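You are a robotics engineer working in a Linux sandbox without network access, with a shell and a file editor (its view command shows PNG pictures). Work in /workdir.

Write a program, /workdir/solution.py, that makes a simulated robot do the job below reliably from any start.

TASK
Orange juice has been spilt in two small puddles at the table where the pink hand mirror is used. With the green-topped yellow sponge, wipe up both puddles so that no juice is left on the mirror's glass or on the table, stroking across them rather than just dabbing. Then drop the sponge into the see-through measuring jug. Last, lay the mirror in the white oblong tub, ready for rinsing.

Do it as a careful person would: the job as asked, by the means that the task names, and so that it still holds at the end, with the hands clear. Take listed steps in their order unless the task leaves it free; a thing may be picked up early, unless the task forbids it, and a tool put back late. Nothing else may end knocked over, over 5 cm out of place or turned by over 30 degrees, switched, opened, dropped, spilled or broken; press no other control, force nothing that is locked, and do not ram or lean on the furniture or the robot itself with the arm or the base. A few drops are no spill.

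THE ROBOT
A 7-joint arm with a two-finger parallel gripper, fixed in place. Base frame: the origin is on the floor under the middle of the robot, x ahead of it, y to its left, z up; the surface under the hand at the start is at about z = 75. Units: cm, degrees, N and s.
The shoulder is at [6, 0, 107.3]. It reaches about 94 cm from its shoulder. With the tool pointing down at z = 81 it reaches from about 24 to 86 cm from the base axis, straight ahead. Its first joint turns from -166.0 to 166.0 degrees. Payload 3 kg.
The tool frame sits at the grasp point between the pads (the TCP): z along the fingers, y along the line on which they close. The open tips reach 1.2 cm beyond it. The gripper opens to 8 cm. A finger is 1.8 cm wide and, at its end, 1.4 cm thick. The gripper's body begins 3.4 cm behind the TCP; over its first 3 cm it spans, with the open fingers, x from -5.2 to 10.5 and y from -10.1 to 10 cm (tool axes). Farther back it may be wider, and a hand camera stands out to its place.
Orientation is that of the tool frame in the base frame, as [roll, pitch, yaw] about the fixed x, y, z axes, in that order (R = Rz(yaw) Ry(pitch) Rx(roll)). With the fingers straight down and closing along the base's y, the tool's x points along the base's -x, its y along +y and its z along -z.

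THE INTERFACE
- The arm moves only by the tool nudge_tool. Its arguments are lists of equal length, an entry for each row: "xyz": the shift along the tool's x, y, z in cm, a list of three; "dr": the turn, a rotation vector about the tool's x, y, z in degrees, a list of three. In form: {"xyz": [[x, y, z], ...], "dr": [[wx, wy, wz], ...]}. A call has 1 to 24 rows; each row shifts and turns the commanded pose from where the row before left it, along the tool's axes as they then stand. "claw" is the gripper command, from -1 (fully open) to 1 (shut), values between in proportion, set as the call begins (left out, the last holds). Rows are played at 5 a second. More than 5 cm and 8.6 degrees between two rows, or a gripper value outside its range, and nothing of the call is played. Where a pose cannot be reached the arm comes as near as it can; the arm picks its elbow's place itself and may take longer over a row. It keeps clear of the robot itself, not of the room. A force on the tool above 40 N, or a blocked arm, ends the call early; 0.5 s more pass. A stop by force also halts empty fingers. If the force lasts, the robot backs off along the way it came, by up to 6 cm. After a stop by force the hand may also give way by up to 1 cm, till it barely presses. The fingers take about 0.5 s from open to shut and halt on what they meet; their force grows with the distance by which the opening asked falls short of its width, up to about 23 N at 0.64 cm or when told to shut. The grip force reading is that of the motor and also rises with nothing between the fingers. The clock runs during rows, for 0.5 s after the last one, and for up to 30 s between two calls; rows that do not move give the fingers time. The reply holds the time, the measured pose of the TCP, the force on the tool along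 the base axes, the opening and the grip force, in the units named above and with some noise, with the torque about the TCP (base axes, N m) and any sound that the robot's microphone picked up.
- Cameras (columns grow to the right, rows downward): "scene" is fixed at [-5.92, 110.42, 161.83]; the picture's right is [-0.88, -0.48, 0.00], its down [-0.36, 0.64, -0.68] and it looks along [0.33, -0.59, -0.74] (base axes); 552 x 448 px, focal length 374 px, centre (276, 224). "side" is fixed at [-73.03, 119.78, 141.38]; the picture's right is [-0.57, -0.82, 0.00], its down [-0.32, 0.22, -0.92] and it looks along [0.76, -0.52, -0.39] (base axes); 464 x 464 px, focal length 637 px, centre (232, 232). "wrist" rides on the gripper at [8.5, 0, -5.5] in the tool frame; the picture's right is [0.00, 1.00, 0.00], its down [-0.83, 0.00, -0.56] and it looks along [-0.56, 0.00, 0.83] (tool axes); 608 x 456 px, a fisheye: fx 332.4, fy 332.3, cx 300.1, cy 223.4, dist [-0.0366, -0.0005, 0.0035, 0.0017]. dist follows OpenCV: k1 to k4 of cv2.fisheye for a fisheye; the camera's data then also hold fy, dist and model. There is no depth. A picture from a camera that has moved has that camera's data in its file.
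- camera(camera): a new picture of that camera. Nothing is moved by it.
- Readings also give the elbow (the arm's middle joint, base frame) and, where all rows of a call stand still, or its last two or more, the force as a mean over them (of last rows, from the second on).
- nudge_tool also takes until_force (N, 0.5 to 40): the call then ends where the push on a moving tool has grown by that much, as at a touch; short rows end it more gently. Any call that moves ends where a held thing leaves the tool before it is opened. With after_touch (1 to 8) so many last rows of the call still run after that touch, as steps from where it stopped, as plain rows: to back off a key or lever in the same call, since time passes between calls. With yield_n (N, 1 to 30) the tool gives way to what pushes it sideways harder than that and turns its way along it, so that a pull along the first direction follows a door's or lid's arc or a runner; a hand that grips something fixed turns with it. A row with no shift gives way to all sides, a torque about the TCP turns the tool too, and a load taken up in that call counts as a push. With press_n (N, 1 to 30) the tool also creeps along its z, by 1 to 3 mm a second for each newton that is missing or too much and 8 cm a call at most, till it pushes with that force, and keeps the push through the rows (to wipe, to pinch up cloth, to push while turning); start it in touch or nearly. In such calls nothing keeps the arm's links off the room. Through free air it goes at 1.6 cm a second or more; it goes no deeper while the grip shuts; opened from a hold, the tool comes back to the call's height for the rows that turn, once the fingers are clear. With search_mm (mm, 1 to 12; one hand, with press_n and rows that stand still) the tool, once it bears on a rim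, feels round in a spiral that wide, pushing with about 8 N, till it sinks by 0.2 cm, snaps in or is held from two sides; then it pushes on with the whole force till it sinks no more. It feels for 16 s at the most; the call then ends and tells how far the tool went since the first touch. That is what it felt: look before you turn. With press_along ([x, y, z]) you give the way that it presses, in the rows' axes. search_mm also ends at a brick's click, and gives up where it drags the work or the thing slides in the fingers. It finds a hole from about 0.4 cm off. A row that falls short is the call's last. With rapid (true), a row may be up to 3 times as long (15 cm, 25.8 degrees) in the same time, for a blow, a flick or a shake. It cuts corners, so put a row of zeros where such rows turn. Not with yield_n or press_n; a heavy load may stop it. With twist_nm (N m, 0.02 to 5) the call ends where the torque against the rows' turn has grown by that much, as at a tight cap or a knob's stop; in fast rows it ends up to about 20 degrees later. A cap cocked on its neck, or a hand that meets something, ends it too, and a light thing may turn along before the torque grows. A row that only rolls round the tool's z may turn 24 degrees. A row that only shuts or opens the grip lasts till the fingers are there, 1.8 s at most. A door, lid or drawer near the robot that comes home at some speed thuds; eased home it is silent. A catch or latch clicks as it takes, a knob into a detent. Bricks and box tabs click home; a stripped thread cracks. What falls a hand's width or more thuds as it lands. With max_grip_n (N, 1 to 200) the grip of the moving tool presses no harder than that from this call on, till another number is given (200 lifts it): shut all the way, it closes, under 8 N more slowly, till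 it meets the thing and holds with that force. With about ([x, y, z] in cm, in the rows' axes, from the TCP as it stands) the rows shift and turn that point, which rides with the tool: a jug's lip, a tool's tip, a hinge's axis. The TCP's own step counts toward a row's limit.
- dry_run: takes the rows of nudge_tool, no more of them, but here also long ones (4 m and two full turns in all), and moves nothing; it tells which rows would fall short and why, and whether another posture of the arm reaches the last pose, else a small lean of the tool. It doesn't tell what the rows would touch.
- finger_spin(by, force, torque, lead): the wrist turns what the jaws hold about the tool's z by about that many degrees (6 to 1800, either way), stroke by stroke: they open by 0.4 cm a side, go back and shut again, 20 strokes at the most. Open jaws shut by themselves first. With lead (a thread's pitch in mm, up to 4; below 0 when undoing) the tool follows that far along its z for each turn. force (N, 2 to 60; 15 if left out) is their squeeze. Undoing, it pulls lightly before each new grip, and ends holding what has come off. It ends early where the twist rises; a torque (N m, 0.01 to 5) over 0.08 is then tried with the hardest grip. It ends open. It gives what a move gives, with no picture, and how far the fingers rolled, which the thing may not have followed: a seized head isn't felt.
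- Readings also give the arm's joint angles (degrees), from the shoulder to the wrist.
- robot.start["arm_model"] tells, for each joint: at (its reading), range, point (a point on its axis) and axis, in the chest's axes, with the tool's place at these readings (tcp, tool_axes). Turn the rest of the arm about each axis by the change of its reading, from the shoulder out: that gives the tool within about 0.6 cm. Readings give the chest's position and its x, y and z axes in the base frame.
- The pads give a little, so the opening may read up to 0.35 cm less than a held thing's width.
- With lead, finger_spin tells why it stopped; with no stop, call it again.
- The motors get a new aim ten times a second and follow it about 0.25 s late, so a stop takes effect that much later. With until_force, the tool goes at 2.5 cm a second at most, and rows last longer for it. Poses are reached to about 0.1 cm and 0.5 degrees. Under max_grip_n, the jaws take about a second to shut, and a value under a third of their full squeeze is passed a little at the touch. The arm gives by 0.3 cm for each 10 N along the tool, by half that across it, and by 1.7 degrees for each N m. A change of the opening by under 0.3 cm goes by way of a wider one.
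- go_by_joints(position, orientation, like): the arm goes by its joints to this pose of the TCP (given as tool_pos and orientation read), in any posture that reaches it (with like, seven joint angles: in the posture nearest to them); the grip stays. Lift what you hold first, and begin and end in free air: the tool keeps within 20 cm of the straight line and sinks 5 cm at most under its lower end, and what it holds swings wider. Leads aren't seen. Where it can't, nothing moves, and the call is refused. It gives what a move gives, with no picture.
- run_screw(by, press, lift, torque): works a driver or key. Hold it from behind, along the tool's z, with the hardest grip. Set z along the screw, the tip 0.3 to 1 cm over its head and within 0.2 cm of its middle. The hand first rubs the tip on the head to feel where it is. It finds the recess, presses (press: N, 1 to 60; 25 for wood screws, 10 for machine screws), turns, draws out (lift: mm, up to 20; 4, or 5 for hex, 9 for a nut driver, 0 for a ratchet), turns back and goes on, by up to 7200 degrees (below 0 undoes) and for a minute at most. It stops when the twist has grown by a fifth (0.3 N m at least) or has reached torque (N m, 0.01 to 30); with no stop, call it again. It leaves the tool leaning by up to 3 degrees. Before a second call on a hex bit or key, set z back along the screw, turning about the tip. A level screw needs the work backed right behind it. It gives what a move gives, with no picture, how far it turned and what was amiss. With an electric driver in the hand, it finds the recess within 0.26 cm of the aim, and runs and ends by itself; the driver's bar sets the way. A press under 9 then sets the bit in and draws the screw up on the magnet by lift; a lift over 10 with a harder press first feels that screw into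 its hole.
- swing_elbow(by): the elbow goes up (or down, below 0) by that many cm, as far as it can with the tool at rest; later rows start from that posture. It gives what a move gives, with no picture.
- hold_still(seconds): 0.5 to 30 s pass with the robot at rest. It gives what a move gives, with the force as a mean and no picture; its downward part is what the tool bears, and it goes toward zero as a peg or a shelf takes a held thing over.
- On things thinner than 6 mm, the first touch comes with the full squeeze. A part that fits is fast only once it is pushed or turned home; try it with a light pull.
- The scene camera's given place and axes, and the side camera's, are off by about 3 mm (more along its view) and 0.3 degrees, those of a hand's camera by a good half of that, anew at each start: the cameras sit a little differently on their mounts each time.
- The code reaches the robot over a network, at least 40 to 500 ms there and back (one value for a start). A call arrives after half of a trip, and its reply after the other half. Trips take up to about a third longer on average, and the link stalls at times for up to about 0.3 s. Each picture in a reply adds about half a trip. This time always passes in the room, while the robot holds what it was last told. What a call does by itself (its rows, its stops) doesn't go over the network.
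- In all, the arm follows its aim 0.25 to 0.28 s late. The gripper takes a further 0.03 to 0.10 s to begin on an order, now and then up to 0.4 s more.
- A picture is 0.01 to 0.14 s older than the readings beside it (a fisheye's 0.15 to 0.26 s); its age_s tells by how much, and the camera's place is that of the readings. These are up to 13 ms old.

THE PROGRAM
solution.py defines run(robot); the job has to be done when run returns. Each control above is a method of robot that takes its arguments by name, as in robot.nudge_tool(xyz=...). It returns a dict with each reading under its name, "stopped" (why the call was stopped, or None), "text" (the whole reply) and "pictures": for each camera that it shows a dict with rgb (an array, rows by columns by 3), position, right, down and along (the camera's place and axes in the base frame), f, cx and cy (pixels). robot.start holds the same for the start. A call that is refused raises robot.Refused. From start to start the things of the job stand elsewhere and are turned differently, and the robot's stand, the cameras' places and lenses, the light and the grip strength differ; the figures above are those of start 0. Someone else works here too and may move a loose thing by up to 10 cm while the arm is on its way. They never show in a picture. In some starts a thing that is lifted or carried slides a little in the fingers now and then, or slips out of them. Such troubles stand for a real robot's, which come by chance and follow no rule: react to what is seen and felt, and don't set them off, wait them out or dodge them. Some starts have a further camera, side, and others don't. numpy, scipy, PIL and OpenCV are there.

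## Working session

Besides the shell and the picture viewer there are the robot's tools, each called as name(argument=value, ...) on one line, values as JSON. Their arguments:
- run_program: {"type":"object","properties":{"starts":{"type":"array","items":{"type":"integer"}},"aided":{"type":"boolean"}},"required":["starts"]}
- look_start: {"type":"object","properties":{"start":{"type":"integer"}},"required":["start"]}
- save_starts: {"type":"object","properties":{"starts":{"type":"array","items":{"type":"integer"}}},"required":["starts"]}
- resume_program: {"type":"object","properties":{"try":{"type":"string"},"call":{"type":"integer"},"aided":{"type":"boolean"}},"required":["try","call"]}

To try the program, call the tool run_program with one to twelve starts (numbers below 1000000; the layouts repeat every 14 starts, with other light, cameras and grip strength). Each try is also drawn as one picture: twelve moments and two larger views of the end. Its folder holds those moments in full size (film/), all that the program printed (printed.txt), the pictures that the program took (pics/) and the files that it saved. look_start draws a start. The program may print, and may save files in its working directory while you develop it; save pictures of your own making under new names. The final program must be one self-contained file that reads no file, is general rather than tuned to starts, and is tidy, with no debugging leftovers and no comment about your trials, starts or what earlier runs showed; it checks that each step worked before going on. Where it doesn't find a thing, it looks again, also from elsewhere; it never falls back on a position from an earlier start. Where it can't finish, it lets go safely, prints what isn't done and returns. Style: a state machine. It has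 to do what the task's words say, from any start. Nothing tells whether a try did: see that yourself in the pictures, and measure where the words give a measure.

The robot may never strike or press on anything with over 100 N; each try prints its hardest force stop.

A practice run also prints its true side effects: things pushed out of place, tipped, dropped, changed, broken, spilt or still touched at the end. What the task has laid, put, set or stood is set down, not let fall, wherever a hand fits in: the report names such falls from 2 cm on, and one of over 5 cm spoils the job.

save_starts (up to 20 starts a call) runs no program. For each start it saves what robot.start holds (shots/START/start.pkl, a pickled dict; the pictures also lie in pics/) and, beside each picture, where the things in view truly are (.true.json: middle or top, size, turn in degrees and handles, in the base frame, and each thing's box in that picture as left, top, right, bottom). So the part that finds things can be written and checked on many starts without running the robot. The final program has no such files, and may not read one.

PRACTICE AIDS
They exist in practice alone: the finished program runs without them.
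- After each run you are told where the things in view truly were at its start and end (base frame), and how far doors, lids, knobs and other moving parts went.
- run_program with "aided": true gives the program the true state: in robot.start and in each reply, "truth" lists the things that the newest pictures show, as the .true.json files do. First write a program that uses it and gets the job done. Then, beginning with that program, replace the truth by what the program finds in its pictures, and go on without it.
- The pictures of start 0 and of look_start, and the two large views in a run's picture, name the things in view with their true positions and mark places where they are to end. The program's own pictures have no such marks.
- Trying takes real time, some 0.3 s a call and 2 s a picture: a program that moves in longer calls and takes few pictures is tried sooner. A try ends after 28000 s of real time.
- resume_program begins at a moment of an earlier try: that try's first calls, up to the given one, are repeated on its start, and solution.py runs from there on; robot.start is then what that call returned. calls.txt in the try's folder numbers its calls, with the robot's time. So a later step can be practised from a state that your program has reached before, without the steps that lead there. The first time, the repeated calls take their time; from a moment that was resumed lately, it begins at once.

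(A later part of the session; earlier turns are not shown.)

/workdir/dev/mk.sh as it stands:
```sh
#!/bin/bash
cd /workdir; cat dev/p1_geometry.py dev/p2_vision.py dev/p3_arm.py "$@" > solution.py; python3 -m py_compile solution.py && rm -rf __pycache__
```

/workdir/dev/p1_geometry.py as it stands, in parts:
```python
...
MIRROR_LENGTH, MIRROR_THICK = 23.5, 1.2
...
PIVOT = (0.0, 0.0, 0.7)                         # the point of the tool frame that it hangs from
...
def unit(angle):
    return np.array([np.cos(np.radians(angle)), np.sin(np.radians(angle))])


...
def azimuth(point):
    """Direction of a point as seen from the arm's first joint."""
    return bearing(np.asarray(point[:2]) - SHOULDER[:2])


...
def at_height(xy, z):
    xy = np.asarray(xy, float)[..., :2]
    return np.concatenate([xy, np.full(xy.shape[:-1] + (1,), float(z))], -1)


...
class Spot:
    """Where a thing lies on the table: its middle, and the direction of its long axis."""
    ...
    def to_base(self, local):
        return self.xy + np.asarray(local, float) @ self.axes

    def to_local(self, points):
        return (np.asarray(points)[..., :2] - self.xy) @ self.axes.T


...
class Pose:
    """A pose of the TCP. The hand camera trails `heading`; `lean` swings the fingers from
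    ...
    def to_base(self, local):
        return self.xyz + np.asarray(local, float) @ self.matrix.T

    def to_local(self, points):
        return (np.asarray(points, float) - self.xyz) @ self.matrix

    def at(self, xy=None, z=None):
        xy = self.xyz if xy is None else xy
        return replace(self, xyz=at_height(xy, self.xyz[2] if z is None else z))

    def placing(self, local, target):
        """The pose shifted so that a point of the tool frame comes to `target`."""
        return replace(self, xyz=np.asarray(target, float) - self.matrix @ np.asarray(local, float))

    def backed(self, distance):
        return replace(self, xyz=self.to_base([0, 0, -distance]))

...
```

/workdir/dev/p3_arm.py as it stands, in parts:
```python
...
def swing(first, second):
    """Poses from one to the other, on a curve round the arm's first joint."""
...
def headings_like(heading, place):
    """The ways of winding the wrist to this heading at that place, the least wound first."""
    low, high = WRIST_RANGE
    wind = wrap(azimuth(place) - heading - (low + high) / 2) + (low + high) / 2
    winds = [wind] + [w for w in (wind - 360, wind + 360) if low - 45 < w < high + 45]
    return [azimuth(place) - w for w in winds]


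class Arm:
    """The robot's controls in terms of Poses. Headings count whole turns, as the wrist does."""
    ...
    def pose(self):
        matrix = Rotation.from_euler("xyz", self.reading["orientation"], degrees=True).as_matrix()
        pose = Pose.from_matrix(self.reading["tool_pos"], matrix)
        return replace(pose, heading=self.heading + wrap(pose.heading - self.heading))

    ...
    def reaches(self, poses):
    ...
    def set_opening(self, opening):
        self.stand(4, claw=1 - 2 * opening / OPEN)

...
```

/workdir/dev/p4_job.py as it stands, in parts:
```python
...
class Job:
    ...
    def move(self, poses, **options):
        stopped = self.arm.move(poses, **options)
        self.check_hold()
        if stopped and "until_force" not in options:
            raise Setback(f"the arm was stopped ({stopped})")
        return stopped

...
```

run_program(starts=[0,1,2,3,4,5,6,7,8,9,10,11], aided=true)

```text
start 0: the program ran to its end; ended at 54 s after 23 calls; force stops 0; side effects: hand mirror is still touched; picture: runs/014_start0/film.png
truly, at the start (base frame, cm): sponge middle [26.4, 56.1, 76.6]; measuring jug middle [47.3, 61.1, 82.2], turned -111.0 degrees; hand mirror middle [5.0, 61.5, 75.6], turned -45.0 degrees; soaking tub top [25.3, 85.4, 75.3], turned 129.0 degrees
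truly, at the end (base frame, cm): sponge middle [26.4, 56.1, 76.6]; measuring jug middle [47.3, 61.1, 82.2], turned -111.0 degrees; hand mirror middle [5.0, 61.3, 86.6], turned -45.0 degrees; soaking tub top [25.3, 85.4, 75.3], turned 129.0 degrees; centre table drawer middle [14.9, 56.6, 61.8], slid to 0.0 (shut 0.0, open 34.4); soaking tub middle [25.3, 85.4, 78.7], turned 129.0 degrees; lilac hairbrush middle [6.8, 93.0, 76.4], turned 48.0 degrees; plastic cup middle [7.4, 106.4, 80.0], turned -45.0 degrees
truly, parts that move: centre table drawer slides from 0 (shut) to 344 (open) mm: 0 at the start, 0 to 0 on the way, 0 at the end
z0 76.24
 t16 z76 [-2.1, 0.0, 0.7] 0 1.95 22.8 
 t17 z79 [-2.1, -0.0, 1.2] 11 1.95 22.8 
end t54 1.95 [0.7, 1.1, -1.1]

start 1: the program ran to its end; ended at 54 s after 22 calls; force stops 0; side effects: hand mirror is still touched; picture: runs/014_start1/film.png
truly, at the start (base frame, cm): sponge middle [54.6, 0.6, 76.6]; measuring jug middle [51.5, -17.1, 82.2], turned 160.0 degrees; hand mirror middle [47.0, 30.0, 75.6], turned -90.0 degrees; soaking tub top [72.2, 29.6, 75.3], turned 59.0 degrees
truly, at the end (base frame, cm): sponge middle [54.6, 0.6, 76.6]; measuring jug middle [51.5, -17.1, 82.2], turned 160.0 degrees; hand mirror middle [47.2, 31.2, 84.7], turned -90.0 degrees; soaking tub top [72.2, 29.6, 75.3], turned 59.0 degrees; soaking tub middle [72.2, 29.6, 78.7], turned 59.0 degrees; lilac hairbrush middle [70.6, 51.0, 76.4], turned 3.0 degrees; plastic cup middle [80.5, 60.0, 80.0], turned -90.0 degrees
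truly, parts that move: centre table drawer slides from 0 (shut) to 344 (open) mm: 0 at the start, 0 to 0 on the way, 0 at the end; top left table drawer slides from 0 (shut) to 344 (open) mm: 0 at the start, 0 to 0 on the way, 0 at the end; middle left table drawer slides from 0 (shut) to 344 (open) mm: 0 at the start, 0 to 0 on the way, 0 at the end
z0 76.24
 t12 z76 [-2.1, -0.1, 0.6] 0 1.94 22.9 
 t13 z79 [-2.1, -0.0, 1.3] 11 1.95 22.2 
 t30 z88 [-0.7, 0.0, 3.2] 56 1.92 22.3 
end t54 1.95 [0.0, 0.2, -1.1]

start 2: the program ran to its end; ended at 53 s after 23 calls; force stops 0; side effects: hand mirror is still touched; picture: runs/014_start2/film.png
truly, at the start (base frame, cm): sponge middle [57.4, 13.8, 76.6]; measuring jug middle [41.8, -18.2, 82.2], turned 6.0 degrees; hand mirror middle [42.0, 35.0, 75.6], turned -90.0 degrees; soaking tub top [77.4, 20.1, 75.3], turned 42.0 degrees
truly, at the end (base frame, cm): sponge middle [57.4, 13.8, 76.6]; measuring jug middle [41.8, -18.2, 82.2], turned 6.0 degrees; hand mirror middle [42.2, 35.1, 86.7], turned -90.0 degrees; soaking tub top [77.4, 20.1, 75.3], turned 42.0 degrees; lilac hairbrush middle [65.6, 56.0, 76.4], turned 3.0 degrees; soaking tub middle [77.4, 20.1, 78.7], turned 42.0 degrees; plastic cup middle [75.5, 65.0, 80.0], turned -90.0 degrees
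z0 76.25
 t16 z76 [-1.9, -0.0, 0.7] 0 1.91 34.8 
 t31 z88 [-2.0, 0.0, 0.9] 5 1.91 35.5 
 t48 z88 [-1.9, -0.0, 1.1] 10 1.9 34.8 
 t50 z88 [-1.9, -0.0, 1.3] 13 1.9 34.4 
end t53 1.9 [0.0, -0.1, -1.2]

start 3: the program ran to its end; ended at 46 s after 22 calls; force stops 0; side effects: hand mirror is still touched; picture: runs/014_start3/film.png
truly, at the start (base frame, cm): sponge middle [30.8, 67.8, 76.6]; measuring jug middle [46.6, 16.4, 82.2], turned -59.0 degrees; hand mirror middle [8.5, 58.0, 75.6], turned -45.0 degrees; soaking tub top [54.8, 64.5, 75.3], turned -136.0 degrees
truly, at the end (base frame, cm): sponge middle [30.8, 67.8, 76.6]; measuring jug middle [46.6, 16.4, 82.2], turned -59.0 degrees; hand mirror middle [8.4, 58.0, 87.3], turned -45.0 degrees; soaking tub top [54.8, 64.5, 75.3], turned -136.0 degrees; centre table drawer middle [18.4, 53.1, 61.8], slid to 0.0 (shut 0.0, open 34.4); lilac hairbrush middle [10.3, 89.5, 76.4], turned 48.0 degrees; plastic cup middle [10.9, 102.9, 80.0], turned -45.0 degrees
truly, parts that move: centre table drawer slides from 0 (shut) to 344 (open) mm: 0 at the start, 0 to 0 on the way, 0 at the end
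z0 76.22
 t10 z76 [-2.1, -0.0, 0.6] 0 1.91 28.3 
end t46 1.93 [-0.1, -1.1, -1.8]

start 4: the program ran to its end; ended at 48 s after 22 calls; force stops 0; side effects: hand mirror is still touched; picture: runs/014_start4/film.png
truly, at the start (base frame, cm): sponge middle [33.5, 39.2, 76.6]; measuring jug middle [54.7, 26.4, 82.2], turned 143.0 degrees; hand mirror middle [8.5, 58.0, 75.6], turned -45.0 degrees; soaking tub top [46.1, 69.2, 75.3], turned -47.0 degrees
truly, at the end (base frame, cm): sponge middle [33.5, 39.2, 76.6]; measuring jug middle [54.7, 26.4, 82.2], turned 143.0 degrees; hand mirror middle [8.6, 58.0, 87.4], turned -45.0 degrees; soaking tub top [46.1, 69.2, 75.3], turned -47.0 degrees; centre table drawer middle [18.4, 53.1, 61.8], slid to 0.0 (shut 0.0, open 34.4); lilac hairbrush middle [10.3, 89.5, 76.4], turned 48.0 degrees; top left table drawer middle [-12.8, 84.3, 61.9], slid to 0.0 (shut 0.0, open 34.4); soaking tub middle [46.1, 69.2, 78.7], turned -47.0 degrees; plastic cup middle [10.9, 102.9, 80.0], turned -45.0 degrees
truly, parts that move: centre table drawer slides from 0 (shut) to 344 (open) mm: 0 at the start, 0 to 0 on the way, 0 at the end; top left table drawer slides from 0 (shut) to 344 (open) mm: 0 at the start, 0 to 0 on the way, 0 at the end; middle left table drawer slides from 0 (shut) to 344 (open) mm: 0 at the start, 0 to 0 on the way, 0 at the end
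z0 76.24
 t11 z76 [-2.0, 0.0, 0.6] 0 1.89 34.0 
end t48 1.91 [-0.3, 0.2, -1.9]

start 5: the program ran to its end; ended at 55 s after 23 calls; force stops 0; side effects: hand mirror is still touched; picture: runs/014_start5/film.png
truly, at the start (base frame, cm): sponge middle [55.4, 32.6, 76.6]; measuring jug middle [48.8, 3.0, 82.2], turned -34.0 degrees; hand mirror middle [42.0, 40.0, 75.6], turned -90.0 degrees; soaking tub top [84.1, 20.8, 75.3], turned 152.0 degrees
truly, at the end (base frame, cm): sponge middle [55.4, 32.6, 76.6]; measuring jug middle [48.8, 3.0, 82.2], turned -34.0 degrees; hand mirror middle [42.0, 40.0, 87.4], turned -90.0 degrees; centre table drawer middle [45.6, 29.5, 61.8], slid to 0.0 (shut 0.0, open 34.4); lilac hairbrush middle [65.6, 61.0, 76.4], turned 3.0 degrees; top left table drawer middle [45.6, 73.6, 61.9], slid to 0.0 (shut 0.0, open 34.4); plastic cup middle [75.5, 70.0, 80.0], turned -90.0 degrees
truly, parts that move: centre table drawer slides from 0 (shut) to 344 (open) mm: 0 at the start, 0 to 0 on the way, 0 at the end; top left table drawer slides from 0 (shut) to 344 (open) mm: 0 at the start, 0 to 0 on the way, 0 at the end; middle left table drawer slides from 0 (shut) to 344 (open) mm: 0 at the start, 0 to 0 on the way, 0 at the end
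z0 76.23
 t17 z76 [-1.9, -0.0, 0.6] 0 1.93 23.0 
end t55 1.93 [-0.4, 0.1, -1.2]

start 6: the program ran to its end; ended at 43 s after 20 calls; force stops 0; side effects: hand mirror was dropped, not set down; hand mirror was let fall 10 cm into its place; picture: runs/014_start6/film.png
truly, at the start (base frame, cm): sponge middle [55.5, 21.7, 76.6]; measuring jug middle [34.9, -11.0, 82.2], turned -16.0 degrees; hand mirror middle [40.7, 36.2, 75.6], turned 94.0 degrees; soaking tub top [86.3, 32.5, 75.3], turned 66.0 degrees; flat hair tangle middle [76.7, -9.5, 78.2]; mint hairbrush middle [72.6, -9.8, 76.4], turned 6.0 degrees
truly, at the end (base frame, cm): sponge middle [55.5, 21.7, 76.6]; measuring jug middle [34.9, -11.0, 82.2], turned -16.0 degrees; hand mirror middle [42.7, 33.9, 75.6], turned 88.0 degrees; soaking tub top [86.3, 32.5, 75.3], turned 66.0 degrees; lilac hairbrush middle [65.6, 56.0, 76.4], turned 3.0 degrees; plastic cup middle [75.5, 65.0, 80.0], turned -90.0 degrees
z0 76.26
 t10 z76 [-2.1, 0.0, 0.6] 0 1.95 26.2 
 t15 z88 [-0.6, -0.0, 3.0] 56 1.92 25.8 
 t25 z88 [-0.2, 0.0, 2.8] 60 1.83 26.3 
 t43 z88 [2.0, 0.2, 12.6] 0 0.0 19.8 stopped in row 8: the held thing left the to
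end t43 0.0 [0.4, 0.2, 0.7]

start 7: the program ran to its end; ended at 47 s after 22 calls; force stops 0; side effects: hand mirror is still touched; picture: runs/014_start7/film.png
truly, at the start (base frame, cm): sponge middle [31.4, 56.3, 76.6]; measuring jug middle [32.8, 28.8, 82.2], turned 151.0 degrees; hand mirror middle [8.5, 58.0, 75.6], turned -45.0 degrees; soaking tub top [49.0, 72.2, 75.3], turned -85.0 degrees
truly, at the end (base frame, cm): sponge middle [31.4, 56.3, 76.6]; measuring jug middle [32.8, 28.8, 82.2], turned 151.0 degrees; hand mirror middle [8.2, 58.1, 87.1], turned -46.0 degrees; soaking tub top [49.0, 72.2, 75.3], turned -85.0 degrees; centre table drawer middle [18.5, 53.1, 61.8], slid to 0.0 (shut 0.0, open 34.4); lilac hairbrush middle [10.3, 89.5, 76.4], turned 48.0 degrees; top left table drawer middle [-12.7, 84.3, 61.9], slid to 0.0 (shut 0.0, open 34.4); plastic cup middle [11.0, 102.9, 80.0], turned -45.0 degrees
truly, parts that move: centre table drawer slides from 0 (shut) to 344 (open) mm: 0 at the start, 0 to 0 on the way, 0 at the end; top left table drawer slides from 0 (shut) to 344 (open) mm: 0 at the start, 0 to 0 on the way, 0 at the end; middle left table drawer slides from 0 (shut) to 344 (open) mm: 0 at the start, 0 to 0 on the way, 0 at the end
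z0 76.23
 t10 z76 [-1.8, -0.0, 0.6] 0 1.98 28.1 
end t47 1.98 [-0.2, 0.1, -1.6]

start 8: the program ran to its end; ended at 57 s after 23 calls; force stops 0; side effects: hand mirror is still touched; picture: runs/014_start8/film.png
truly, at the start (base frame, cm): sponge middle [53.4, 15.6, 76.6]; measuring jug middle [43.0, -4.1, 82.2], turned -177.0 degrees; hand mirror middle [42.0, 35.0, 75.6], turned -90.0 degrees; soaking tub top [69.0, 37.0, 75.3], turned -158.0 degrees
truly, at the end (base frame, cm): sponge middle [53.4, 15.6, 76.6]; measuring jug middle [43.0, -4.1, 82.2], turned -177.0 degrees; hand mirror middle [41.9, 35.1, 87.6], turned -90.0 degrees; soaking tub top [69.0, 37.0, 75.3], turned -158.0 degrees; soaking tub middle [69.0, 37.0, 78.7], turned -158.0 degrees; centre table drawer middle [45.6, 24.5, 61.8], slid to 0.0 (shut 0.0, open 34.4); lilac hairbrush middle [65.6, 56.0, 76.4], turned 3.0 degrees; top left table drawer middle [45.6, 68.6, 61.9], slid to 0.0 (shut 0.0, open 34.4); plastic cup middle [75.5, 65.0, 80.0], turned -90.0 degrees
truly, parts that move: centre table drawer slides from 0 (shut) to 344 (open) mm: 0 at the start, 0 to 0 on the way, 0 at the end; top left table drawer slides from 0 (shut) to 344 (open) mm: 0 at the start, 0 to 0 on the way, 0 at the end; middle left table drawer slides from 0 (shut) to 344 (open) mm: 0 at the start, 0 to 0 on the way, 0 at the end
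z0 76.24
 t17 z76 [-2.0, -0.0, 0.7] 0 1.91 19.5 
end t57 1.91 [0.4, 0.1, -1.4]

start 9: the program ran to its end; ended at 16 s after 8 calls; force stops 0; side effects: hand mirror was dropped, not set down; hand mirror was let fall 7 cm into its place; picture: runs/014_start9/film.png
truly, at the start (base frame, cm): sponge middle [26.1, 66.4, 76.6]; measuring jug middle [50.8, 27.1, 82.2], turned 108.0 degrees; hand mirror middle [8.5, 58.0, 75.6], turned -45.0 degrees; soaking tub top [55.9, 71.3, 75.3], turned 112.0 degrees
truly, at the end (base frame, cm): sponge middle [26.1, 66.4, 76.6]; measuring jug middle [50.8, 27.1, 82.2], turned 108.0 degrees; hand mirror middle [5.1, 61.4, 75.6], turned -45.0 degrees; soaking tub top [55.9, 71.3, 75.3], turned 112.0 degrees; centre table drawer middle [18.5, 53.1, 61.8], slid to 0.0 (shut 0.0, open 34.4); lilac hairbrush middle [10.3, 89.5, 76.4], turned 48.0 degrees; top left table drawer middle [-12.7, 84.3, 61.9], slid to 0.0 (shut 0.0, open 34.4); plastic cup middle [11.0, 102.9, 80.0], turned -45.0 degrees
truly, parts that move: centre table drawer slides from 0 (shut) to 344 (open) mm: 0 at the start, 0 to 0 on the way, 0 at the end; top left table drawer slides from 0 (shut) to 344 (open) mm: 0 at the start, 0 to 0 on the way, 0 at the end
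z0 76.23
 t11 z76 [-2.0, -0.0, 0.6] 0 1.93 28.8 
 t14 z85 [2.8, 0.2, 9.2] 1 0.0 21.3 
 t16 z86 [2.7, -0.0, 10.3] 0 0.0 21.0 stopped in row 3: the held thing left the to
end t16 0.0 [0.0, -0.9, 0.4]

start 10: the program ran to its end; ended at 54 s after 23 calls; force stops 0; side effects: hand mirror is still touched; picture: runs/014_start10/film.png
truly, at the start (base frame, cm): sponge middle [54.8, 21.8, 76.6]; measuring jug middle [37.5, -14.5, 82.2], turned 98.0 degrees; hand mirror middle [42.0, 35.0, 75.6], turned -90.0 degrees; soaking tub top [78.8, 18.9, 75.3], turned -7.0 degrees
truly, at the end (base frame, cm): sponge middle [54.8, 21.8, 76.6]; measuring jug middle [37.5, -14.5, 82.2], turned 98.0 degrees; hand mirror middle [42.0, 34.8, 87.2], turned -90.0 degrees; soaking tub top [78.8, 18.9, 75.3], turned -7.0 degrees; lilac hairbrush middle [65.6, 56.0, 76.4], turned 3.0 degrees; soaking tub middle [78.8, 18.9, 78.7], turned -7.0 degrees; plastic cup middle [75.5, 65.0, 80.0], turned -90.0 degrees
truly, parts that move: centre table drawer slides from 0 (shut) to 344 (open) mm: 0 at the start, 0 to 0 on the way, 0 at the end; top left table drawer slides from 0 (shut) to 344 (open) mm: 0 at the start, 0 to 0 on the way, 0 at the end; middle left table drawer slides from 0 (shut) to 344 (open) mm: 0 at the start, 0 to 0 on the way, 0 at the end
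z0 76.25
 t17 z76 [-2.1, -0.0, 0.7] 0 1.91 35.6 
end t54 1.91 [0.9, -0.3, 0.3]

start 11: the program ran to its end; ended at 15 s after 8 calls; force stops 0; side effects: hand mirror was let fall 3 cm into its place; picture: runs/014_start11/film.png
truly, at the start (base frame, cm): sponge middle [35.9, 68.0, 76.6]; measuring jug middle [41.9, 15.4, 82.2], turned -163.0 degrees; hand mirror middle [12.0, 54.4, 75.6], turned -45.0 degrees; soaking tub top [52.2, 55.0, 75.3], turned 62.0 degrees
truly, at the end (base frame, cm): sponge middle [35.9, 68.0, 76.6]; measuring jug middle [41.9, 15.4, 82.2], turned -163.0 degrees; hand mirror middle [11.4, 54.6, 75.6], turned -44.0 degrees; soaking tub top [52.2, 55.0, 75.3], turned 62.0 degrees; centre table drawer middle [22.0, 49.6, 61.8], slid to 0.0 (shut 0.0, open 34.4); lilac hairbrush middle [13.8, 86.0, 76.4], turned 48.0 degrees; top left table drawer middle [-9.2, 80.8, 61.9], slid to 0.0 (shut 0.0, open 34.4); soaking tub middle [52.2, 55.0, 78.7], turned 62.0 degrees; plastic cup middle [14.5, 99.3, 80.0], turned -45.0 degrees
truly, parts that move: centre table drawer slides from 0 (shut) to 344 (open) mm: 0 at the start, 0 to 0 on the way, 0 at the end; top left table drawer slides from 0 (shut) to 344 (open) mm: 0 at the start, 0 to 0 on the way, 0 at the end; middle left table drawer slides from 0 (shut) to 344 (open) mm: 0 at the start, 0 to 0 on the way, 0 at the end
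z0 76.26
 t10 z76 [-2.1, -0.0, 0.7] 0 1.92 38.4 
 t12 z82 [-1.5, -0.3, 6.2] 1 0.0 27.7 
 t13 z82 [-1.4, -0.3, 6.4] 0 0.0 27.8 stopped in row 2: the held thing left the to
 t15 z88 [-1.4, -0.3, 12.4] 0 0.0 27.1 
end t15 0.0 [0.8, 0.3, 0.3]
```

```bash
cd /workdir && cat > dev/x9.py <<'EOF'

GRIP=-8.2
def T(r,n):
    for o in r.get('truth',[]):
        if o['name']==n: return o
def run(robot):
  arm=Arm(robot)
  m=T(robot.start,'hand mirror')
  for attempt in range(3):
    sp=Spot(np.array(m['centre'][:2]),m['yaw'])
    piv=at_height(sp.to_base([GRIP,0]),75.55)
    g=Pose(None,headings_like(sp.yaw,piv)[0]).placing(PIVOT,piv)
    arm.move(swing(arm.pose,g.at(z=105))+[g.backed(12)],claw=-1)
    arm.move([g.backed(10),g.backed(3)],claw=-0.4)
    arm.move([g.backed(-0.4)],step=0.3,until_force=3)
    z0=arm.pose.xyz[2]
    arm.set_opening(0)
    last=[None]
    def log(s):
        o=T(arm.reading,'hand mirror')
        if o is None: return
        v=np.append(arm.pose.to_local(o['centre']),o['tilt']/10)
        if last[0] is None or np.abs(v-last[0]).max()>0.25 or s:
            print(' t%.0f z%.0f'%(arm.reading['t'],arm.pose.xyz[2]),np.round(v[:3],1).tolist(),'d%.1f'%np.linalg.norm(v[:3]-[0,0,.7]),o['tilt'],arm.opening,arm.reading['gripper_force'],(s or '')[:30]); last[0]=v
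    print('z0 %.2f'%z0); log(None)
    A=MIRROR_LENGTH/2-GRIP
    arc=[replace(g, xyz=g.xyz + A * np.append((1 - unit(a)[0]) * unit(g.heading), unit(a)[1])) for a in (15,30,45,60)]
    top=arc[-1].at(z=g.xyz[2]+A+2)
    for p in arc+[top]:
        if arm.opening>0.5: log(arm.move([p],step=1.5))
    out=unit(azimuth(g.xyz))
    for k in range(14 if attempt==0 else 4):
        if arm.opening<0.5: break
        log(arm.move([top.at(top.xyz[:2]+out*(8 if k%2==0 else 0))],step=1))
    if arm.opening>0.5:
        for p in arc[::-1]+[g.backed(0.2)]:
            if arm.opening>0.5: log(arm.move([p],step=1.5))
    print('end t%.0f'%arm.reading['t'],arm.opening)
    ok=arm.opening>0.5
    arm.set_opening(6); arm.move([arm.pose.backed(10)])
    if ok: break
    m=T(arm.reading,'hand mirror'); print('lost',m)
EOF
dev/mk.sh dev/x9.py
```

```text
(no output)
```

run_program(starts=[1,2,6,9,11,12,13], aided=true)

```text
start 1: the program ran to its end; ended at 69 s after 30 calls; force stops 0; side effects: none; picture: runs/015_start1/film.png
truly, at the start (base frame, cm): sponge middle [54.6, 0.6, 76.6]; measuring jug middle [51.5, -17.1, 82.2], turned 160.0 degrees; hand mirror middle [47.0, 30.0, 75.6], turned -90.0 degrees; soaking tub top [72.2, 29.6, 75.3], turned 59.0 degrees
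truly, at the end (base frame, cm): sponge middle [54.6, 0.6, 76.6]; measuring jug middle [51.5, -17.1, 82.2], turned 160.0 degrees; hand mirror middle [47.0, 30.0, 75.6], turned -90.0 degrees; soaking tub top [72.2, 29.6, 75.3], turned 59.0 degrees; soaking tub middle [72.2, 29.6, 78.7], turned 59.0 degrees; lilac hairbrush middle [70.6, 51.0, 76.4], turned 3.0 degrees; plastic cup middle [80.5, 60.0, 80.0], turned -90.0 degrees
truly, parts that move: centre table drawer slides from 0 (shut) to 344 (open) mm: 0 at the start, 0 to 0 on the way, 0 at the end; top left table drawer slides from 0 (shut) to 344 (open) mm: 0 at the start, 0 to 0 on the way, 0 at the end; middle left table drawer slides from 0 (shut) to 344 (open) mm: 0 at the start, 0 to 0 on the way, 0 at the end
z0 76.23
 t12 z76 [-8.2, -0.1, 0.7] d8.2 0 2.63 22.0 
 t14 z81 [-7.9, -0.1, 2.9] d8.2 15 2.64 22.0 
 t16 z86 [-7.1, 0.1, 5.1] d8.3 30 2.64 21.6 
 t17 z90 [-5.7, 0.0, 6.9] d8.4 44 2.64 21.9 
 t19 z93 [-4.5, 0.0, 8.0] d8.6 54 2.63 22.0 
 t60 z90 [-5.6, 0.0, 7.1] d8.5 45 2.64 21.8 
 t62 z86 [-7.1, -0.0, 5.0] d8.3 29 2.64 22.3 
 t63 z81 [-8.0, -0.0, 2.9] d8.3 14 2.64 21.7 
 t65 z77 [-8.3, -0.0, 0.9] d8.3 1 2.64 22.3 
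end t65 2.64

start 2: the program ran to its end; ended at 54 s after 27 calls; force stops 0; side effects: none; picture: runs/015_start2/film.png
truly, at the start (base frame, cm): sponge middle [57.4, 13.8, 76.6]; measuring jug middle [41.8, -18.2, 82.2], turned 6.0 degrees; hand mirror middle [42.0, 35.0, 75.6], turned -90.0 degrees; soaking tub top [77.4, 20.1, 75.3], turned 42.0 degrees
truly, at the end (base frame, cm): sponge middle [57.4, 13.8, 76.6]; measuring jug middle [41.8, -18.2, 82.2], turned 6.0 degrees; hand mirror middle [42.1, 41.9, 75.6], turned -92.0 degrees; soaking tub top [77.4, 20.1, 75.3], turned 42.0 degrees; lilac hairbrush middle [65.6, 56.0, 76.4], turned 3.0 degrees; plastic cup middle [75.5, 65.0, 80.0], turned -90.0 degrees; hair dryer plug middle [62.8, 87.5, 79.1], turned -90.0 degrees
z0 77.24
 t16 z77 [-1.3, -0.1, 1.8] d1.7 0 0.0 26.5 
end t16 0.0
lost {'name': 'hand mirror', 'centre': [42.0, 41.9, 75.6], 'size': [23.5, 11.5, 1.2], 'yaw': -92.0, 'tilt': 0, 'foot_top_z': [75.0, 76.2], 'handles': [[42.3, 49.0, 75.6]]}
z0 76.25
 t28 z76 [-8.1, -0.0, 0.6] d8.1 0 2.62 34.9 
 t29 z81 [-7.8, 0.0, 2.9] d8.2 15 2.62 35.0 
 t30 z86 [-7.0, 0.0, 5.0] d8.3 30 2.62 35.1 
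 t32 z90 [-5.5, -0.0, 7.0] d8.3 45 2.62 35.2 
 t33 z93 [-5.0, -0.0, 7.4] d8.4 50 2.59 35.2 
 t44 z98 [-4.3, 0.1, 8.0] d8.4 56 2.61 33.8 
 t47 z90 [-5.6, 0.0, 7.0] d8.4 45 2.61 35.2 
 t48 z86 [-6.9, 0.0, 5.0] d8.2 30 2.61 35.2 
 t49 z81 [-7.8, -0.0, 2.9] d8.2 15 2.61 35.1 
 t51 z76 [-8.1, -0.0, 0.8] d8.1 1 2.61 35.2 
end t51 2.61

start 6: the program ran to its end; ended at 61 s after 30 calls; force stops 0; side effects: none; picture: runs/015_start6/film.png
truly, at the start (base frame, cm): sponge middle [55.5, 21.7, 76.6]; measuring jug middle [34.9, -11.0, 82.2], turned -16.0 degrees; hand mirror middle [40.7, 36.2, 75.6], turned 94.0 degrees; soaking tub top [86.3, 32.5, 75.3], turned 66.0 degrees; flat hair tangle middle [76.7, -9.5, 78.2]; mint hairbrush middle [72.6, -9.8, 76.4], turned 6.0 degrees
truly, at the end (base frame, cm): sponge middle [55.5, 21.7, 76.6]; measuring jug middle [34.9, -11.0, 82.2], turned -16.0 degrees; hand mirror middle [40.7, 36.0, 75.6], turned 94.0 degrees; soaking tub top [86.3, 32.5, 75.3], turned 66.0 degrees; lilac hairbrush middle [65.6, 56.0, 76.4], turned 3.0 degrees
z0 76.24
 t10 z76 [-8.1, -0.0, 0.6] d8.1 0 2.6 26.3 
 t11 z81 [-7.8, 0.0, 2.9] d8.1 15 2.6 26.1 
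 t13 z86 [-7.0, 0.0, 5.0] d8.2 29 2.6 25.9 
 t14 z90 [-5.4, 0.0, 7.0] d8.3 45 2.6 26.1 
 t16 z94 [-4.7, -0.0, 7.5] d8.3 52 2.6 26.3 
 t19 z98 [-3.9, 0.1, 8.1] d8.4 58 2.61 25.4 
 t31 z98 [-3.0, 0.1, 8.6] d8.5 64 2.6 25.6 
 t33 z98 [-2.4, 0.1, 8.9] d8.6 69 2.61 25.7 
 t38 z98 [-1.6, 0.1, 9.3] d8.7 74 2.61 25.5 
 t52 z94 [-3.7, 0.1, 8.4] d8.5 59 2.6 25.8 
 t53 z90 [-5.5, 0.1, 6.9] d8.3 44 2.6 25.9 
 t55 z86 [-6.9, -0.0, 5.2] d8.2 29 2.6 26.2 
 t56 z81 [-7.8, 0.1, 3.0] d8.1 14 2.6 26.3 
 t58 z76 [-8.1, -0.0, 0.8] d8.1 0 2.6 26.0 
end t58 2.6

start 9: the program ran to its end; ended at 68 s after 31 calls; force stops 0; side effects: none; picture: runs/015_start9/film.png
truly, at the start (base frame, cm): sponge middle [26.1, 66.4, 76.6]; measuring jug middle [50.8, 27.1, 82.2], turned 108.0 degrees; hand mirror middle [8.5, 58.0, 75.6], turned -45.0 degrees; soaking tub top [55.9, 71.3, 75.3], turned 112.0 degrees
truly, at the end (base frame, cm): sponge middle [26.1, 66.4, 76.6]; measuring jug middle [50.8, 27.1, 82.2], turned 108.0 degrees; hand mirror middle [8.4, 58.0, 75.6], turned -45.0 degrees; soaking tub top [55.9, 71.3, 75.3], turned 112.0 degrees; lilac hairbrush middle [10.3, 89.5, 76.4], turned 48.0 degrees; centre table drawer middle [18.5, 53.1, 61.8], slid to 0.0 (shut 0.0, open 34.4); top left table drawer middle [-12.7, 84.3, 61.9], slid to 0.0 (shut 0.0, open 34.4); plastic cup middle [11.0, 102.9, 80.0], turned -45.0 degrees
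truly, parts that move: centre table drawer slides from 0 (shut) to 344 (open) mm: 0 at the start, 0 to 0 on the way, 0 at the end; top left table drawer slides from 0 (shut) to 344 (open) mm: 0 at the start, 0 to 0 on the way, 0 at the end
z0 76.23
 t16 z76 [-8.2, 0.0, 0.6] d8.2 0 2.62 29.3 
 t18 z81 [-7.8, -0.0, 2.9] d8.1 15 2.58 28.5 
 t19 z86 [-7.0, -0.0, 5.0] d8.2 30 2.58 28.7 
 t21 z90 [-5.6, -0.0, 6.9] d8.4 45 2.58 28.9 
 t22 z94 [-5.0, 0.1, 7.5] d8.4 50 2.56 28.8 
 t47 z98 [-4.7, 0.0, 7.6] d8.4 52 2.56 28.9 
 t52 z98 [-4.1, 0.0, 8.0] d8.4 57 2.64 28.7 
 t60 z90 [-5.6, 0.1, 6.9] d8.3 45 2.64 28.8 
 t62 z86 [-6.9, -0.0, 5.1] d8.2 30 2.59 28.7 
 t63 z82 [-7.8, -0.1, 3.0] d8.2 15 2.57 29.0 
 t64 z76 [-8.1, -0.1, 0.8] d8.1 0 2.57 29.1 
end t64 2.57

start 11: the program ran to its end; ended at 54 s after 26 calls; force stops 1, the hardest at 40 N; side effects: hand mirror was dropped, not set down; hand mirror was let fall 6 cm into its place; picture: runs/015_start11/film.png
truly, at the start (base frame, cm): sponge middle [35.9, 68.0, 76.6]; measuring jug middle [41.9, 15.4, 82.2], turned -163.0 degrees; hand mirror middle [12.0, 54.4, 75.6], turned -45.0 degrees; soaking tub top [52.2, 55.0, 75.3], turned 62.0 degrees
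truly, at the end (base frame, cm): sponge middle [35.9, 68.0, 76.6]; measuring jug middle [41.9, 15.4, 82.2], turned -163.0 degrees; hand mirror middle [7.3, 47.1, 75.6], turned -39.0 degrees; soaking tub top [52.2, 55.0, 75.3], turned 62.0 degrees; centre table drawer middle [22.0, 49.6, 61.8], slid to 0.0 (shut 0.0, open 34.4)
truly, parts that move: centre table drawer slides from 0 (shut) to 344 (open) mm: 0 at the start, 0 to 0 on the way, 0 at the end; top left table drawer slides from 0 (shut) to 344 (open) mm: 0 at the start, 0 to 0 on the way, 0 at the end; middle left table drawer slides from 0 (shut) to 344 (open) mm: 0 at the start, 0 to 0 on the way, 0 at the end
z0 76.26
 t12 z76 [-8.5, -8.0, 0.7] d11.7 0 0.0 29.6 
end t12 0.0
lost {'name': 'hand mirror', 'centre': [6.5, 48.6, 75.6], 'size': [23.5, 11.5, 1.2], 'yaw': -41.0, 'tilt': 0, 'foot_top_z': [75.0, 76.2], 'handles': [[1.1, 53.2, 75.6]]}
z0 104.16
 t34 z104 [-8.0, 1.7, 28.6] d29.0 0 0.0 29.4 
end t34 0.0
lost {'name': 'hand mirror', 'centre': [6.5, 48.6, 75.6], 'size': [23.5, 11.5, 1.2], 'yaw': -41.0, 'tilt': 0, 'foot_top_z': [75.0, 76.2], 'handles': [[1.1, 53.2, 75.6]]}
z0 76.22
 t46 z76 [-8.3, 0.1, 0.6] d8.3 0 2.62 37.9 
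 t47 z81 [-8.0, -0.0, 2.9] d8.3 15 2.62 38.1 
 t49 z86 [-7.1, 0.0, 5.1] d8.4 30 2.62 37.3 
 t50 z90 [-3.9, -0.5, 14.8] d14.7 0 0.01 23.4 
end t50 0.01
lost {'name': 'hand mirror', 'centre': [7.3, 47.1, 75.6], 'size': [23.5, 11.5, 1.2], 'yaw': -39.0, 'tilt': 0, 'foot_top_z': [75.0, 76.2], 'handles': [[1.8, 51.6, 75.6]]}

start 12: the program ran to its end; ended at 67 s after 30 calls; force stops 0; side effects: none; picture: runs/015_start12/film.png
truly, at the start (base frame, cm): sponge middle [32.2, 60.2, 76.6]; measuring jug middle [32.6, 30.0, 82.2], turned 43.0 degrees; hand mirror middle [4.3, 63.0, 75.6], turned 40.0 degrees; soaking tub top [41.4, 82.0, 75.3], turned -136.0 degrees
truly, at the end (base frame, cm): sponge middle [32.2, 60.2, 76.6]; measuring jug middle [32.6, 30.0, 82.2], turned 43.0 degrees; hand mirror middle [4.4, 62.9, 75.6], turned 40.0 degrees; soaking tub top [41.4, 82.0, 75.3], turned -136.0 degrees; centre table drawer middle [14.9, 56.6, 61.8], slid to 0.0 (shut 0.0, open 34.4); lilac hairbrush middle [6.7, 93.0, 76.4], turned 48.0 degrees; top left table drawer middle [-16.3, 87.9, 61.9], slid to 0.0 (shut 0.0, open 34.4)
truly, parts that move: centre table drawer slides from 0 (shut) to 344 (open) mm: 0 at the start, 0 to 0 on the way, 0 at the end; top left table drawer slides from 0 (shut) to 344 (open) mm: 0 at the start, 0 to 0 on the way, 0 at the end
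z0 76.23
 t10 z76 [-8.2, 0.1, 0.6] d8.2 0 2.59 26.8 
 t12 z81 [-7.9, 0.0, 3.0] d8.2 15 2.59 27.1 
 t14 z86 [-7.0, -0.0, 5.2] d8.3 30 2.59 26.8 
 t16 z90 [-5.7, -0.0, 6.9] d8.4 44 2.59 26.9 
 t17 z93 [-5.1, -0.0, 7.4] d8.5 50 2.59 26.7 
 t58 z90 [-5.6, 0.0, 7.0] d8.4 45 2.59 27.3 
 t60 z86 [-7.1, -0.0, 5.0] d8.3 30 2.59 27.2 
 t62 z81 [-8.0, -0.1, 2.9] d8.3 15 2.59 27.4 
 t64 z76 [-8.2, 0.0, 0.7] d8.2 1 2.59 27.0 
end t64 2.59

start 13: the program ran to its end; ended at 68 s after 34 calls; force stops 2, the hardest at 40 N; side effects: hand mirror was dropped, not set down; hand mirror was let fall 7 cm into its place; picture: runs/015_start13/film.png
truly, at the start (base frame, cm): sponge middle [30.9, 53.4, 76.6]; measuring jug middle [38.4, 23.6, 82.2], turned -79.0 degrees; hand mirror middle [9.3, 59.3, 75.6], turned 146.0 degrees; soaking tub top [46.1, 66.2, 75.3], turned -62.0 degrees
truly, at the end (base frame, cm): sponge middle [30.9, 53.4, 76.6]; measuring jug middle [38.4, 23.6, 82.2], turned -79.0 degrees; hand mirror middle [30.8, 65.0, 75.6], turned 147.0 degrees; soaking tub top [46.9, 67.1, 75.3], turned -62.0 degrees; soaking tub middle [46.9, 67.1, 78.7], turned -62.0 degrees; flat hair tangle middle [64.5, 51.0, 78.2]; mint hairbrush middle [61.8, 48.0, 76.4], turned 51.0 degrees; round hair tangle middle [66.7, 54.3, 78.2]; centre table drawer middle [18.4, 53.1, 61.8], slid to 0.0 (shut 0.0, open 34.4); long hair tangle middle [73.6, 43.0, 78.2]; pink hairbrush middle [70.5, 39.7, 76.4], turned 40.0 degrees; lilac hairbrush middle [10.3, 89.5, 76.4], turned 48.0 degrees; small hair tangle middle [77.2, 45.3, 78.2]
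truly, parts that move: centre table drawer slides from 0 (shut) to 344 (open) mm: 0 at the start, 0 to 0 on the way, 0 at the end; top left table drawer slides from 0 (shut) to 344 (open) mm: 0 at the start, 0 to 0 on the way, 0 at the end
z0 76.24
 t11 z76 [-8.3, 0.1, 0.7] d8.3 0 2.61 21.8 
 t13 z81 [-7.9, 0.0, 2.9] d8.2 15 2.62 21.9 
 t14 z86 [-7.1, 0.1, 5.1] d8.4 30 2.61 21.8 
 t16 z90 [-5.7, 0.1, 6.9] d8.4 44 2.61 22.0 
 t17 z94 [-3.8, 0.1, 8.4] d8.6 60 2.65 22.4 
 t19 z98 [0.1, 0.0, 9.6] d8.9 84 2.65 21.9 
 t31 z98 [0.6, -0.0, 10.0] d9.3 87 2.62 22.4 
 t40 z98 [0.7, 0.1, 10.5] d9.8 87 2.62 21.6 
 t45 z98 [19.1, -9.5, 21.9] d30.1 177 0.0 17.3 stopped in row 9: the held thi
end t45 0.0
lost {'name': 'hand mirror', 'centre': [30.8, 65.0, 75.6], 'size': [23.5, 11.5, 1.2], 'yaw': 147.0, 'tilt': 180, 'foot_top_z': [75.0, 76.2], 'handles': [[36.7, 61.1, 75.6]]}
z0 83.71
 t56 z84 [-8.3, 0.1, 8.1] d11.1 180 0.02 17.1 
end t56 0.02
lost {'name': 'hand mirror', 'centre': [30.8, 65.0, 75.6], 'size': [23.5, 11.5, 1.2], 'yaw': 147.0, 'tilt': 180, 'foot_top_z': [75.0, 76.2], 'handles': [[36.7, 61.1, 75.6]]}
z0 83.74
 t65 z84 [-8.1, 0.3, 8.1] d11.0 180 0.03 16.7 
end t65 0.03
lost {'name': 'hand mirror', 'centre': [30.8, 65.0, 75.6], 'size': [23.5, 11.5, 1.2], 'yaw': 147.0, 'tilt': 180, 'foot_top_z': [75.0, 76.2], 'handles': [[36.7, 61.1, 75.6]]}
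```

```bash
cd /workdir && cut -c1-260 runs/015_start11/calls.txt
```

```text
1 4.5 s nudge_tool
2 5.8 s nudge_tool
3 9.0 s nudge_tool
4 11.7 s nudge_tool
5 12.6 s nudge_tool
6 13.9 s nudge_tool
7 19.4 s nudge_tool
8 24.9 s nudge_tool
9 26.8 s nudge_tool
10 27.7 s nudge_tool
11 28.9 s nudge_tool
12 30.0 s nudge_tool
13 31.1 s nudge_tool
14 31.9 s nudge_tool
15 33.6 s nudge_tool
16 35.5 s nudge_tool
17 36.9 s nudge_tool
18 39.4 s nudge_tool
19 40.7 s nudge_tool
20 44.0 s nudge_tool
21 45.7 s nudge_tool
22 47.2 s nudge_tool
23 48.7 s nudge_tool
24 50.2 s nudge_tool
25 52.1 s nudge_tool
26 53.4 s nudge_tool
```

View /workdir/runs/015_start11/film.png

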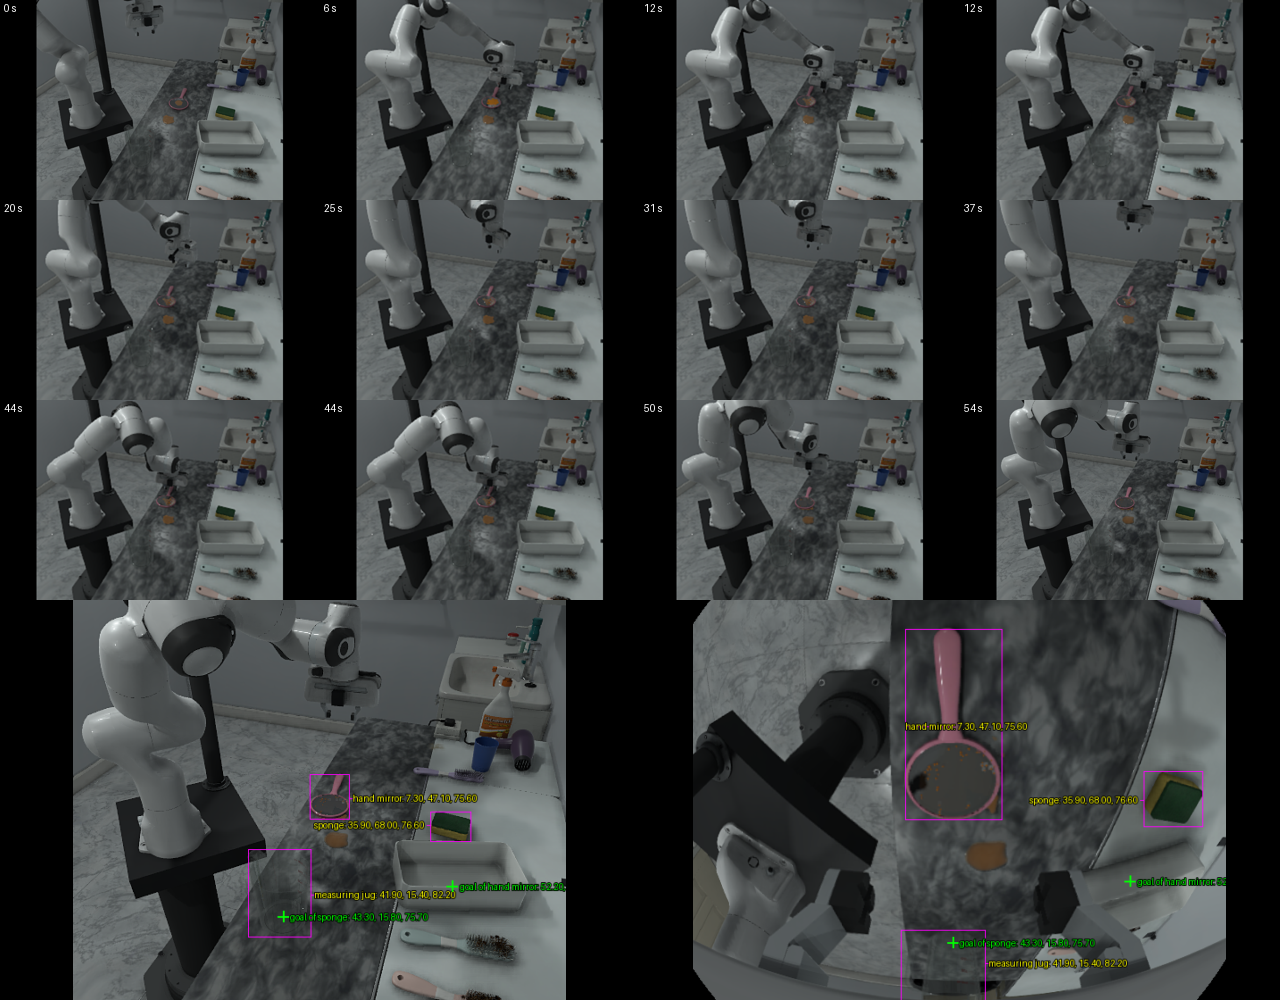

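resume_program(try="015_start11", call=26, aided=true)

```text
start 11: the program ran to its end; ended at 115 s after 30 calls; force stops 1, the hardest at 40 N; side effects: none; picture: runs/016_start11/film.png
truly, at the start (base frame, cm): sponge middle [35.9, 68.0, 76.6]; measuring jug middle [41.9, 15.4, 82.2], turned -163.0 degrees; hand mirror middle [12.0, 54.4, 75.6], turned -45.0 degrees; soaking tub top [52.2, 55.0, 75.3], turned 62.0 degrees
truly, at the end (base frame, cm): sponge middle [35.9, 68.0, 76.6]; measuring jug middle [41.9, 15.4, 82.2], turned -163.0 degrees; hand mirror middle [7.4, 47.6, 75.6], turned -42.0 degrees; soaking tub top [52.2, 55.0, 75.3], turned 62.0 degrees; centre table drawer middle [22.0, 49.6, 61.8], slid to 0.0 (shut 0.0, open 34.4); lilac hairbrush middle [13.8, 86.0, 76.4], turned 48.0 degrees; top left table drawer middle [-9.2, 80.8, 61.9], slid to 0.0 (shut 0.0, open 34.4)
truly, parts that move: centre table drawer slides from 0 (shut) to 344 (open) mm: 0 at the start, 0 to 0 on the way, 0 at the end; top left table drawer slides from 0 (shut) to 344 (open) mm: 0 at the start, 0 to 0 on the way, 0 at the end; middle left table drawer slides from 0 (shut) to 344 (open) mm: 0 at the start, 0 to 0 on the way, 0 at the end
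z0 76.23
 t64 z76 [-8.1, -0.1, 0.6] d8.1 0 2.6 37.9 
 t65 z81 [-7.9, 0.0, 2.9] d8.2 15 2.6 37.6 
 t67 z86 [-7.0, -0.0, 5.0] d8.2 30 2.6 37.9 
 t68 z90 [-6.1, 0.0, 6.2] d8.2 39 2.59 38.1 
 t70 z94 [-6.0, -0.0, 6.5] d8.3 41 2.59 38.2 
 t74 z98 [-5.1, -0.0, 7.3] d8.3 49 2.58 37.3 
 t85 z98 [-4.6, -0.0, 7.7] d8.4 54 2.58 38.0 
 t108 z90 [-5.4, 0.1, 7.0] d8.3 45 2.6 38.2 
 t109 z86 [-7.0, -0.0, 5.0] d8.2 30 2.6 37.8 
 t110 z81 [-7.8, 0.0, 2.9] d8.1 15 2.62 37.7 
 t112 z76 [-8.1, -0.1, 0.8] d8.1 1 2.62 38.3 
end t112 2.62
```

```bash
cd /workdir && cat > dev/x10.py <<'EOF'

def run(robot):
    arm=Arm(robot)
    print(arm.pose,arm.reading['joint angles'])
    sp=Spot(np.array([6.5,48.6]),-41)
    piv=at_height(sp.to_base([-8.2,0]),75.55)
    g=Pose(None,headings_like(sp.yaw,piv)[0]).placing(PIVOT,piv)
    print(g)
    way=swing(arm.pose,g.at(z=105))+[g.backed(12)]
    print(arm.reaches(way))
    for p in way:
        s=arm.move([p],claw=-1)
        r=arm.reading
        print(round(p.heading),s,r['tool_pos'],r['ft_force'],r['joint angles'],r['elbow'])
        if s: print(r['text']); break
EOF
dev/mk.sh dev/x10.py
```

```text
(no output)
```

resume_program(try="015_start11", call=6, aided=true)

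```text
start 11: the program ran to its end; ended at 32 s after 11 calls; force stops 1, the hardest at 40 N; side effects: none; picture: runs/017_start11/film.png
truly, at the start (base frame, cm): sponge middle [35.9, 68.0, 76.6]; measuring jug middle [41.9, 15.4, 82.2], turned -163.0 degrees; hand mirror middle [12.0, 54.4, 75.6], turned -45.0 degrees; soaking tub top [52.2, 55.0, 75.3], turned 62.0 degrees
truly, at the end (base frame, cm): sponge middle [35.9, 68.0, 76.6]; measuring jug middle [41.9, 15.4, 82.2], turned -163.0 degrees; hand mirror middle [6.5, 48.6, 75.6], turned -41.0 degrees; soaking tub top [52.2, 55.0, 75.3], turned 62.0 degrees
truly, parts that move: centre table drawer slides from 0 (shut) to 344 (open) mm: 0 at the start, 0 to 0 on the way, 0 at the end; top left table drawer slides from 0 (shut) to 344 (open) mm: 0 at the start, 0 to 0 on the way, 0 at the end; middle left table drawer slides from 0 (shut) to 344 (open) mm: 0 at the start, 0 to 0 on the way, 0 at the end
Pose(xyz=array([ 6.18, 60.23, 86.33]), heading=np.float64(-45.000000000000014), lean=np.float64(-0.0), roll=np.float64(-0.10000000000000014)) [-35.4, -46.4, 120.5, 112.4, 51.3, 53.0, 103.0]
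Pose(xyz=array([ 0.31138144, 53.97968404, 76.25      ]), heading=np.float64(319.0), lean=0.0, roll=0.0)
False
-5 None [5.47, 59.53, 88.35] [-0.1, -0.2, -0.5] [-36.5, -38.8, 123.5, 114.9, 43.0, 49.9, 67.4] [-8.53, 19.66, 129.0]
36 None [4.72, 59.02, 90.4] [0.1, -0.8, -0.7] [-38.8, -31.9, 127.2, 116.3, 33.6, 48.9, 33.2] [-5.87, 18.22, 131.5]
76 None [4.12, 58.15, 92.64] [-0.1, 0.7, 0.1] [-41.4, -24.2, 131.3, 119.0, 24.7, 47.0, -1.3] [-3.46, 16.19, 133.8]
117 None [3.43, 57.5, 94.54] [0.5, 0.4, -0.5] [-45.5, -18.6, 136.6, 120.0, 17.3, 47.7, -35.9] [-0.98, 15.19, 135.24]
157 None [2.81, 56.84, 96.75] [0.2, 0.5, -0.6] [-47.2, -14.0, 139.1, 120.8, 12.5, 49.1, -72.5] [0.77, 13.52, 136.32]
198 None [2.13, 56.15, 98.78] [-0.6, 0.8, 0.3] [-47.8, -10.3, 140.7, 121.2, 8.4, 51.2, -109.7] [1.66, 12.5, 137.25]
238 None [1.38, 55.39, 100.81] [-0.3, 0.2, 0.2] [-47.0, -6.6, 141.2, 121.9, 4.7, 52.8, -146.7] [3.16, 10.81, 137.87]
279 None [0.92, 54.71, 102.98] [0.4, 0.0, 0.4] [-45.8, -3.5, 140.6, 121.6, 3.0, 55.7, -185.6] [3.91, 9.81, 138.56]
319 None [0.59, 54.22, 104.29] [0.2, 0.0, 0.3] [-44.3, -1.5, 139.7, 121.5, 1.4, 57.3, -209.3] [4.67, 8.44, 138.73]
319 None [0.59, 54.23, 104.28] [0.3, -0.7, -0.5] [-44.3, -1.5, 139.7, 121.5, 1.4, 57.3, -209.3] [4.67, 8.44, 138.73]
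```

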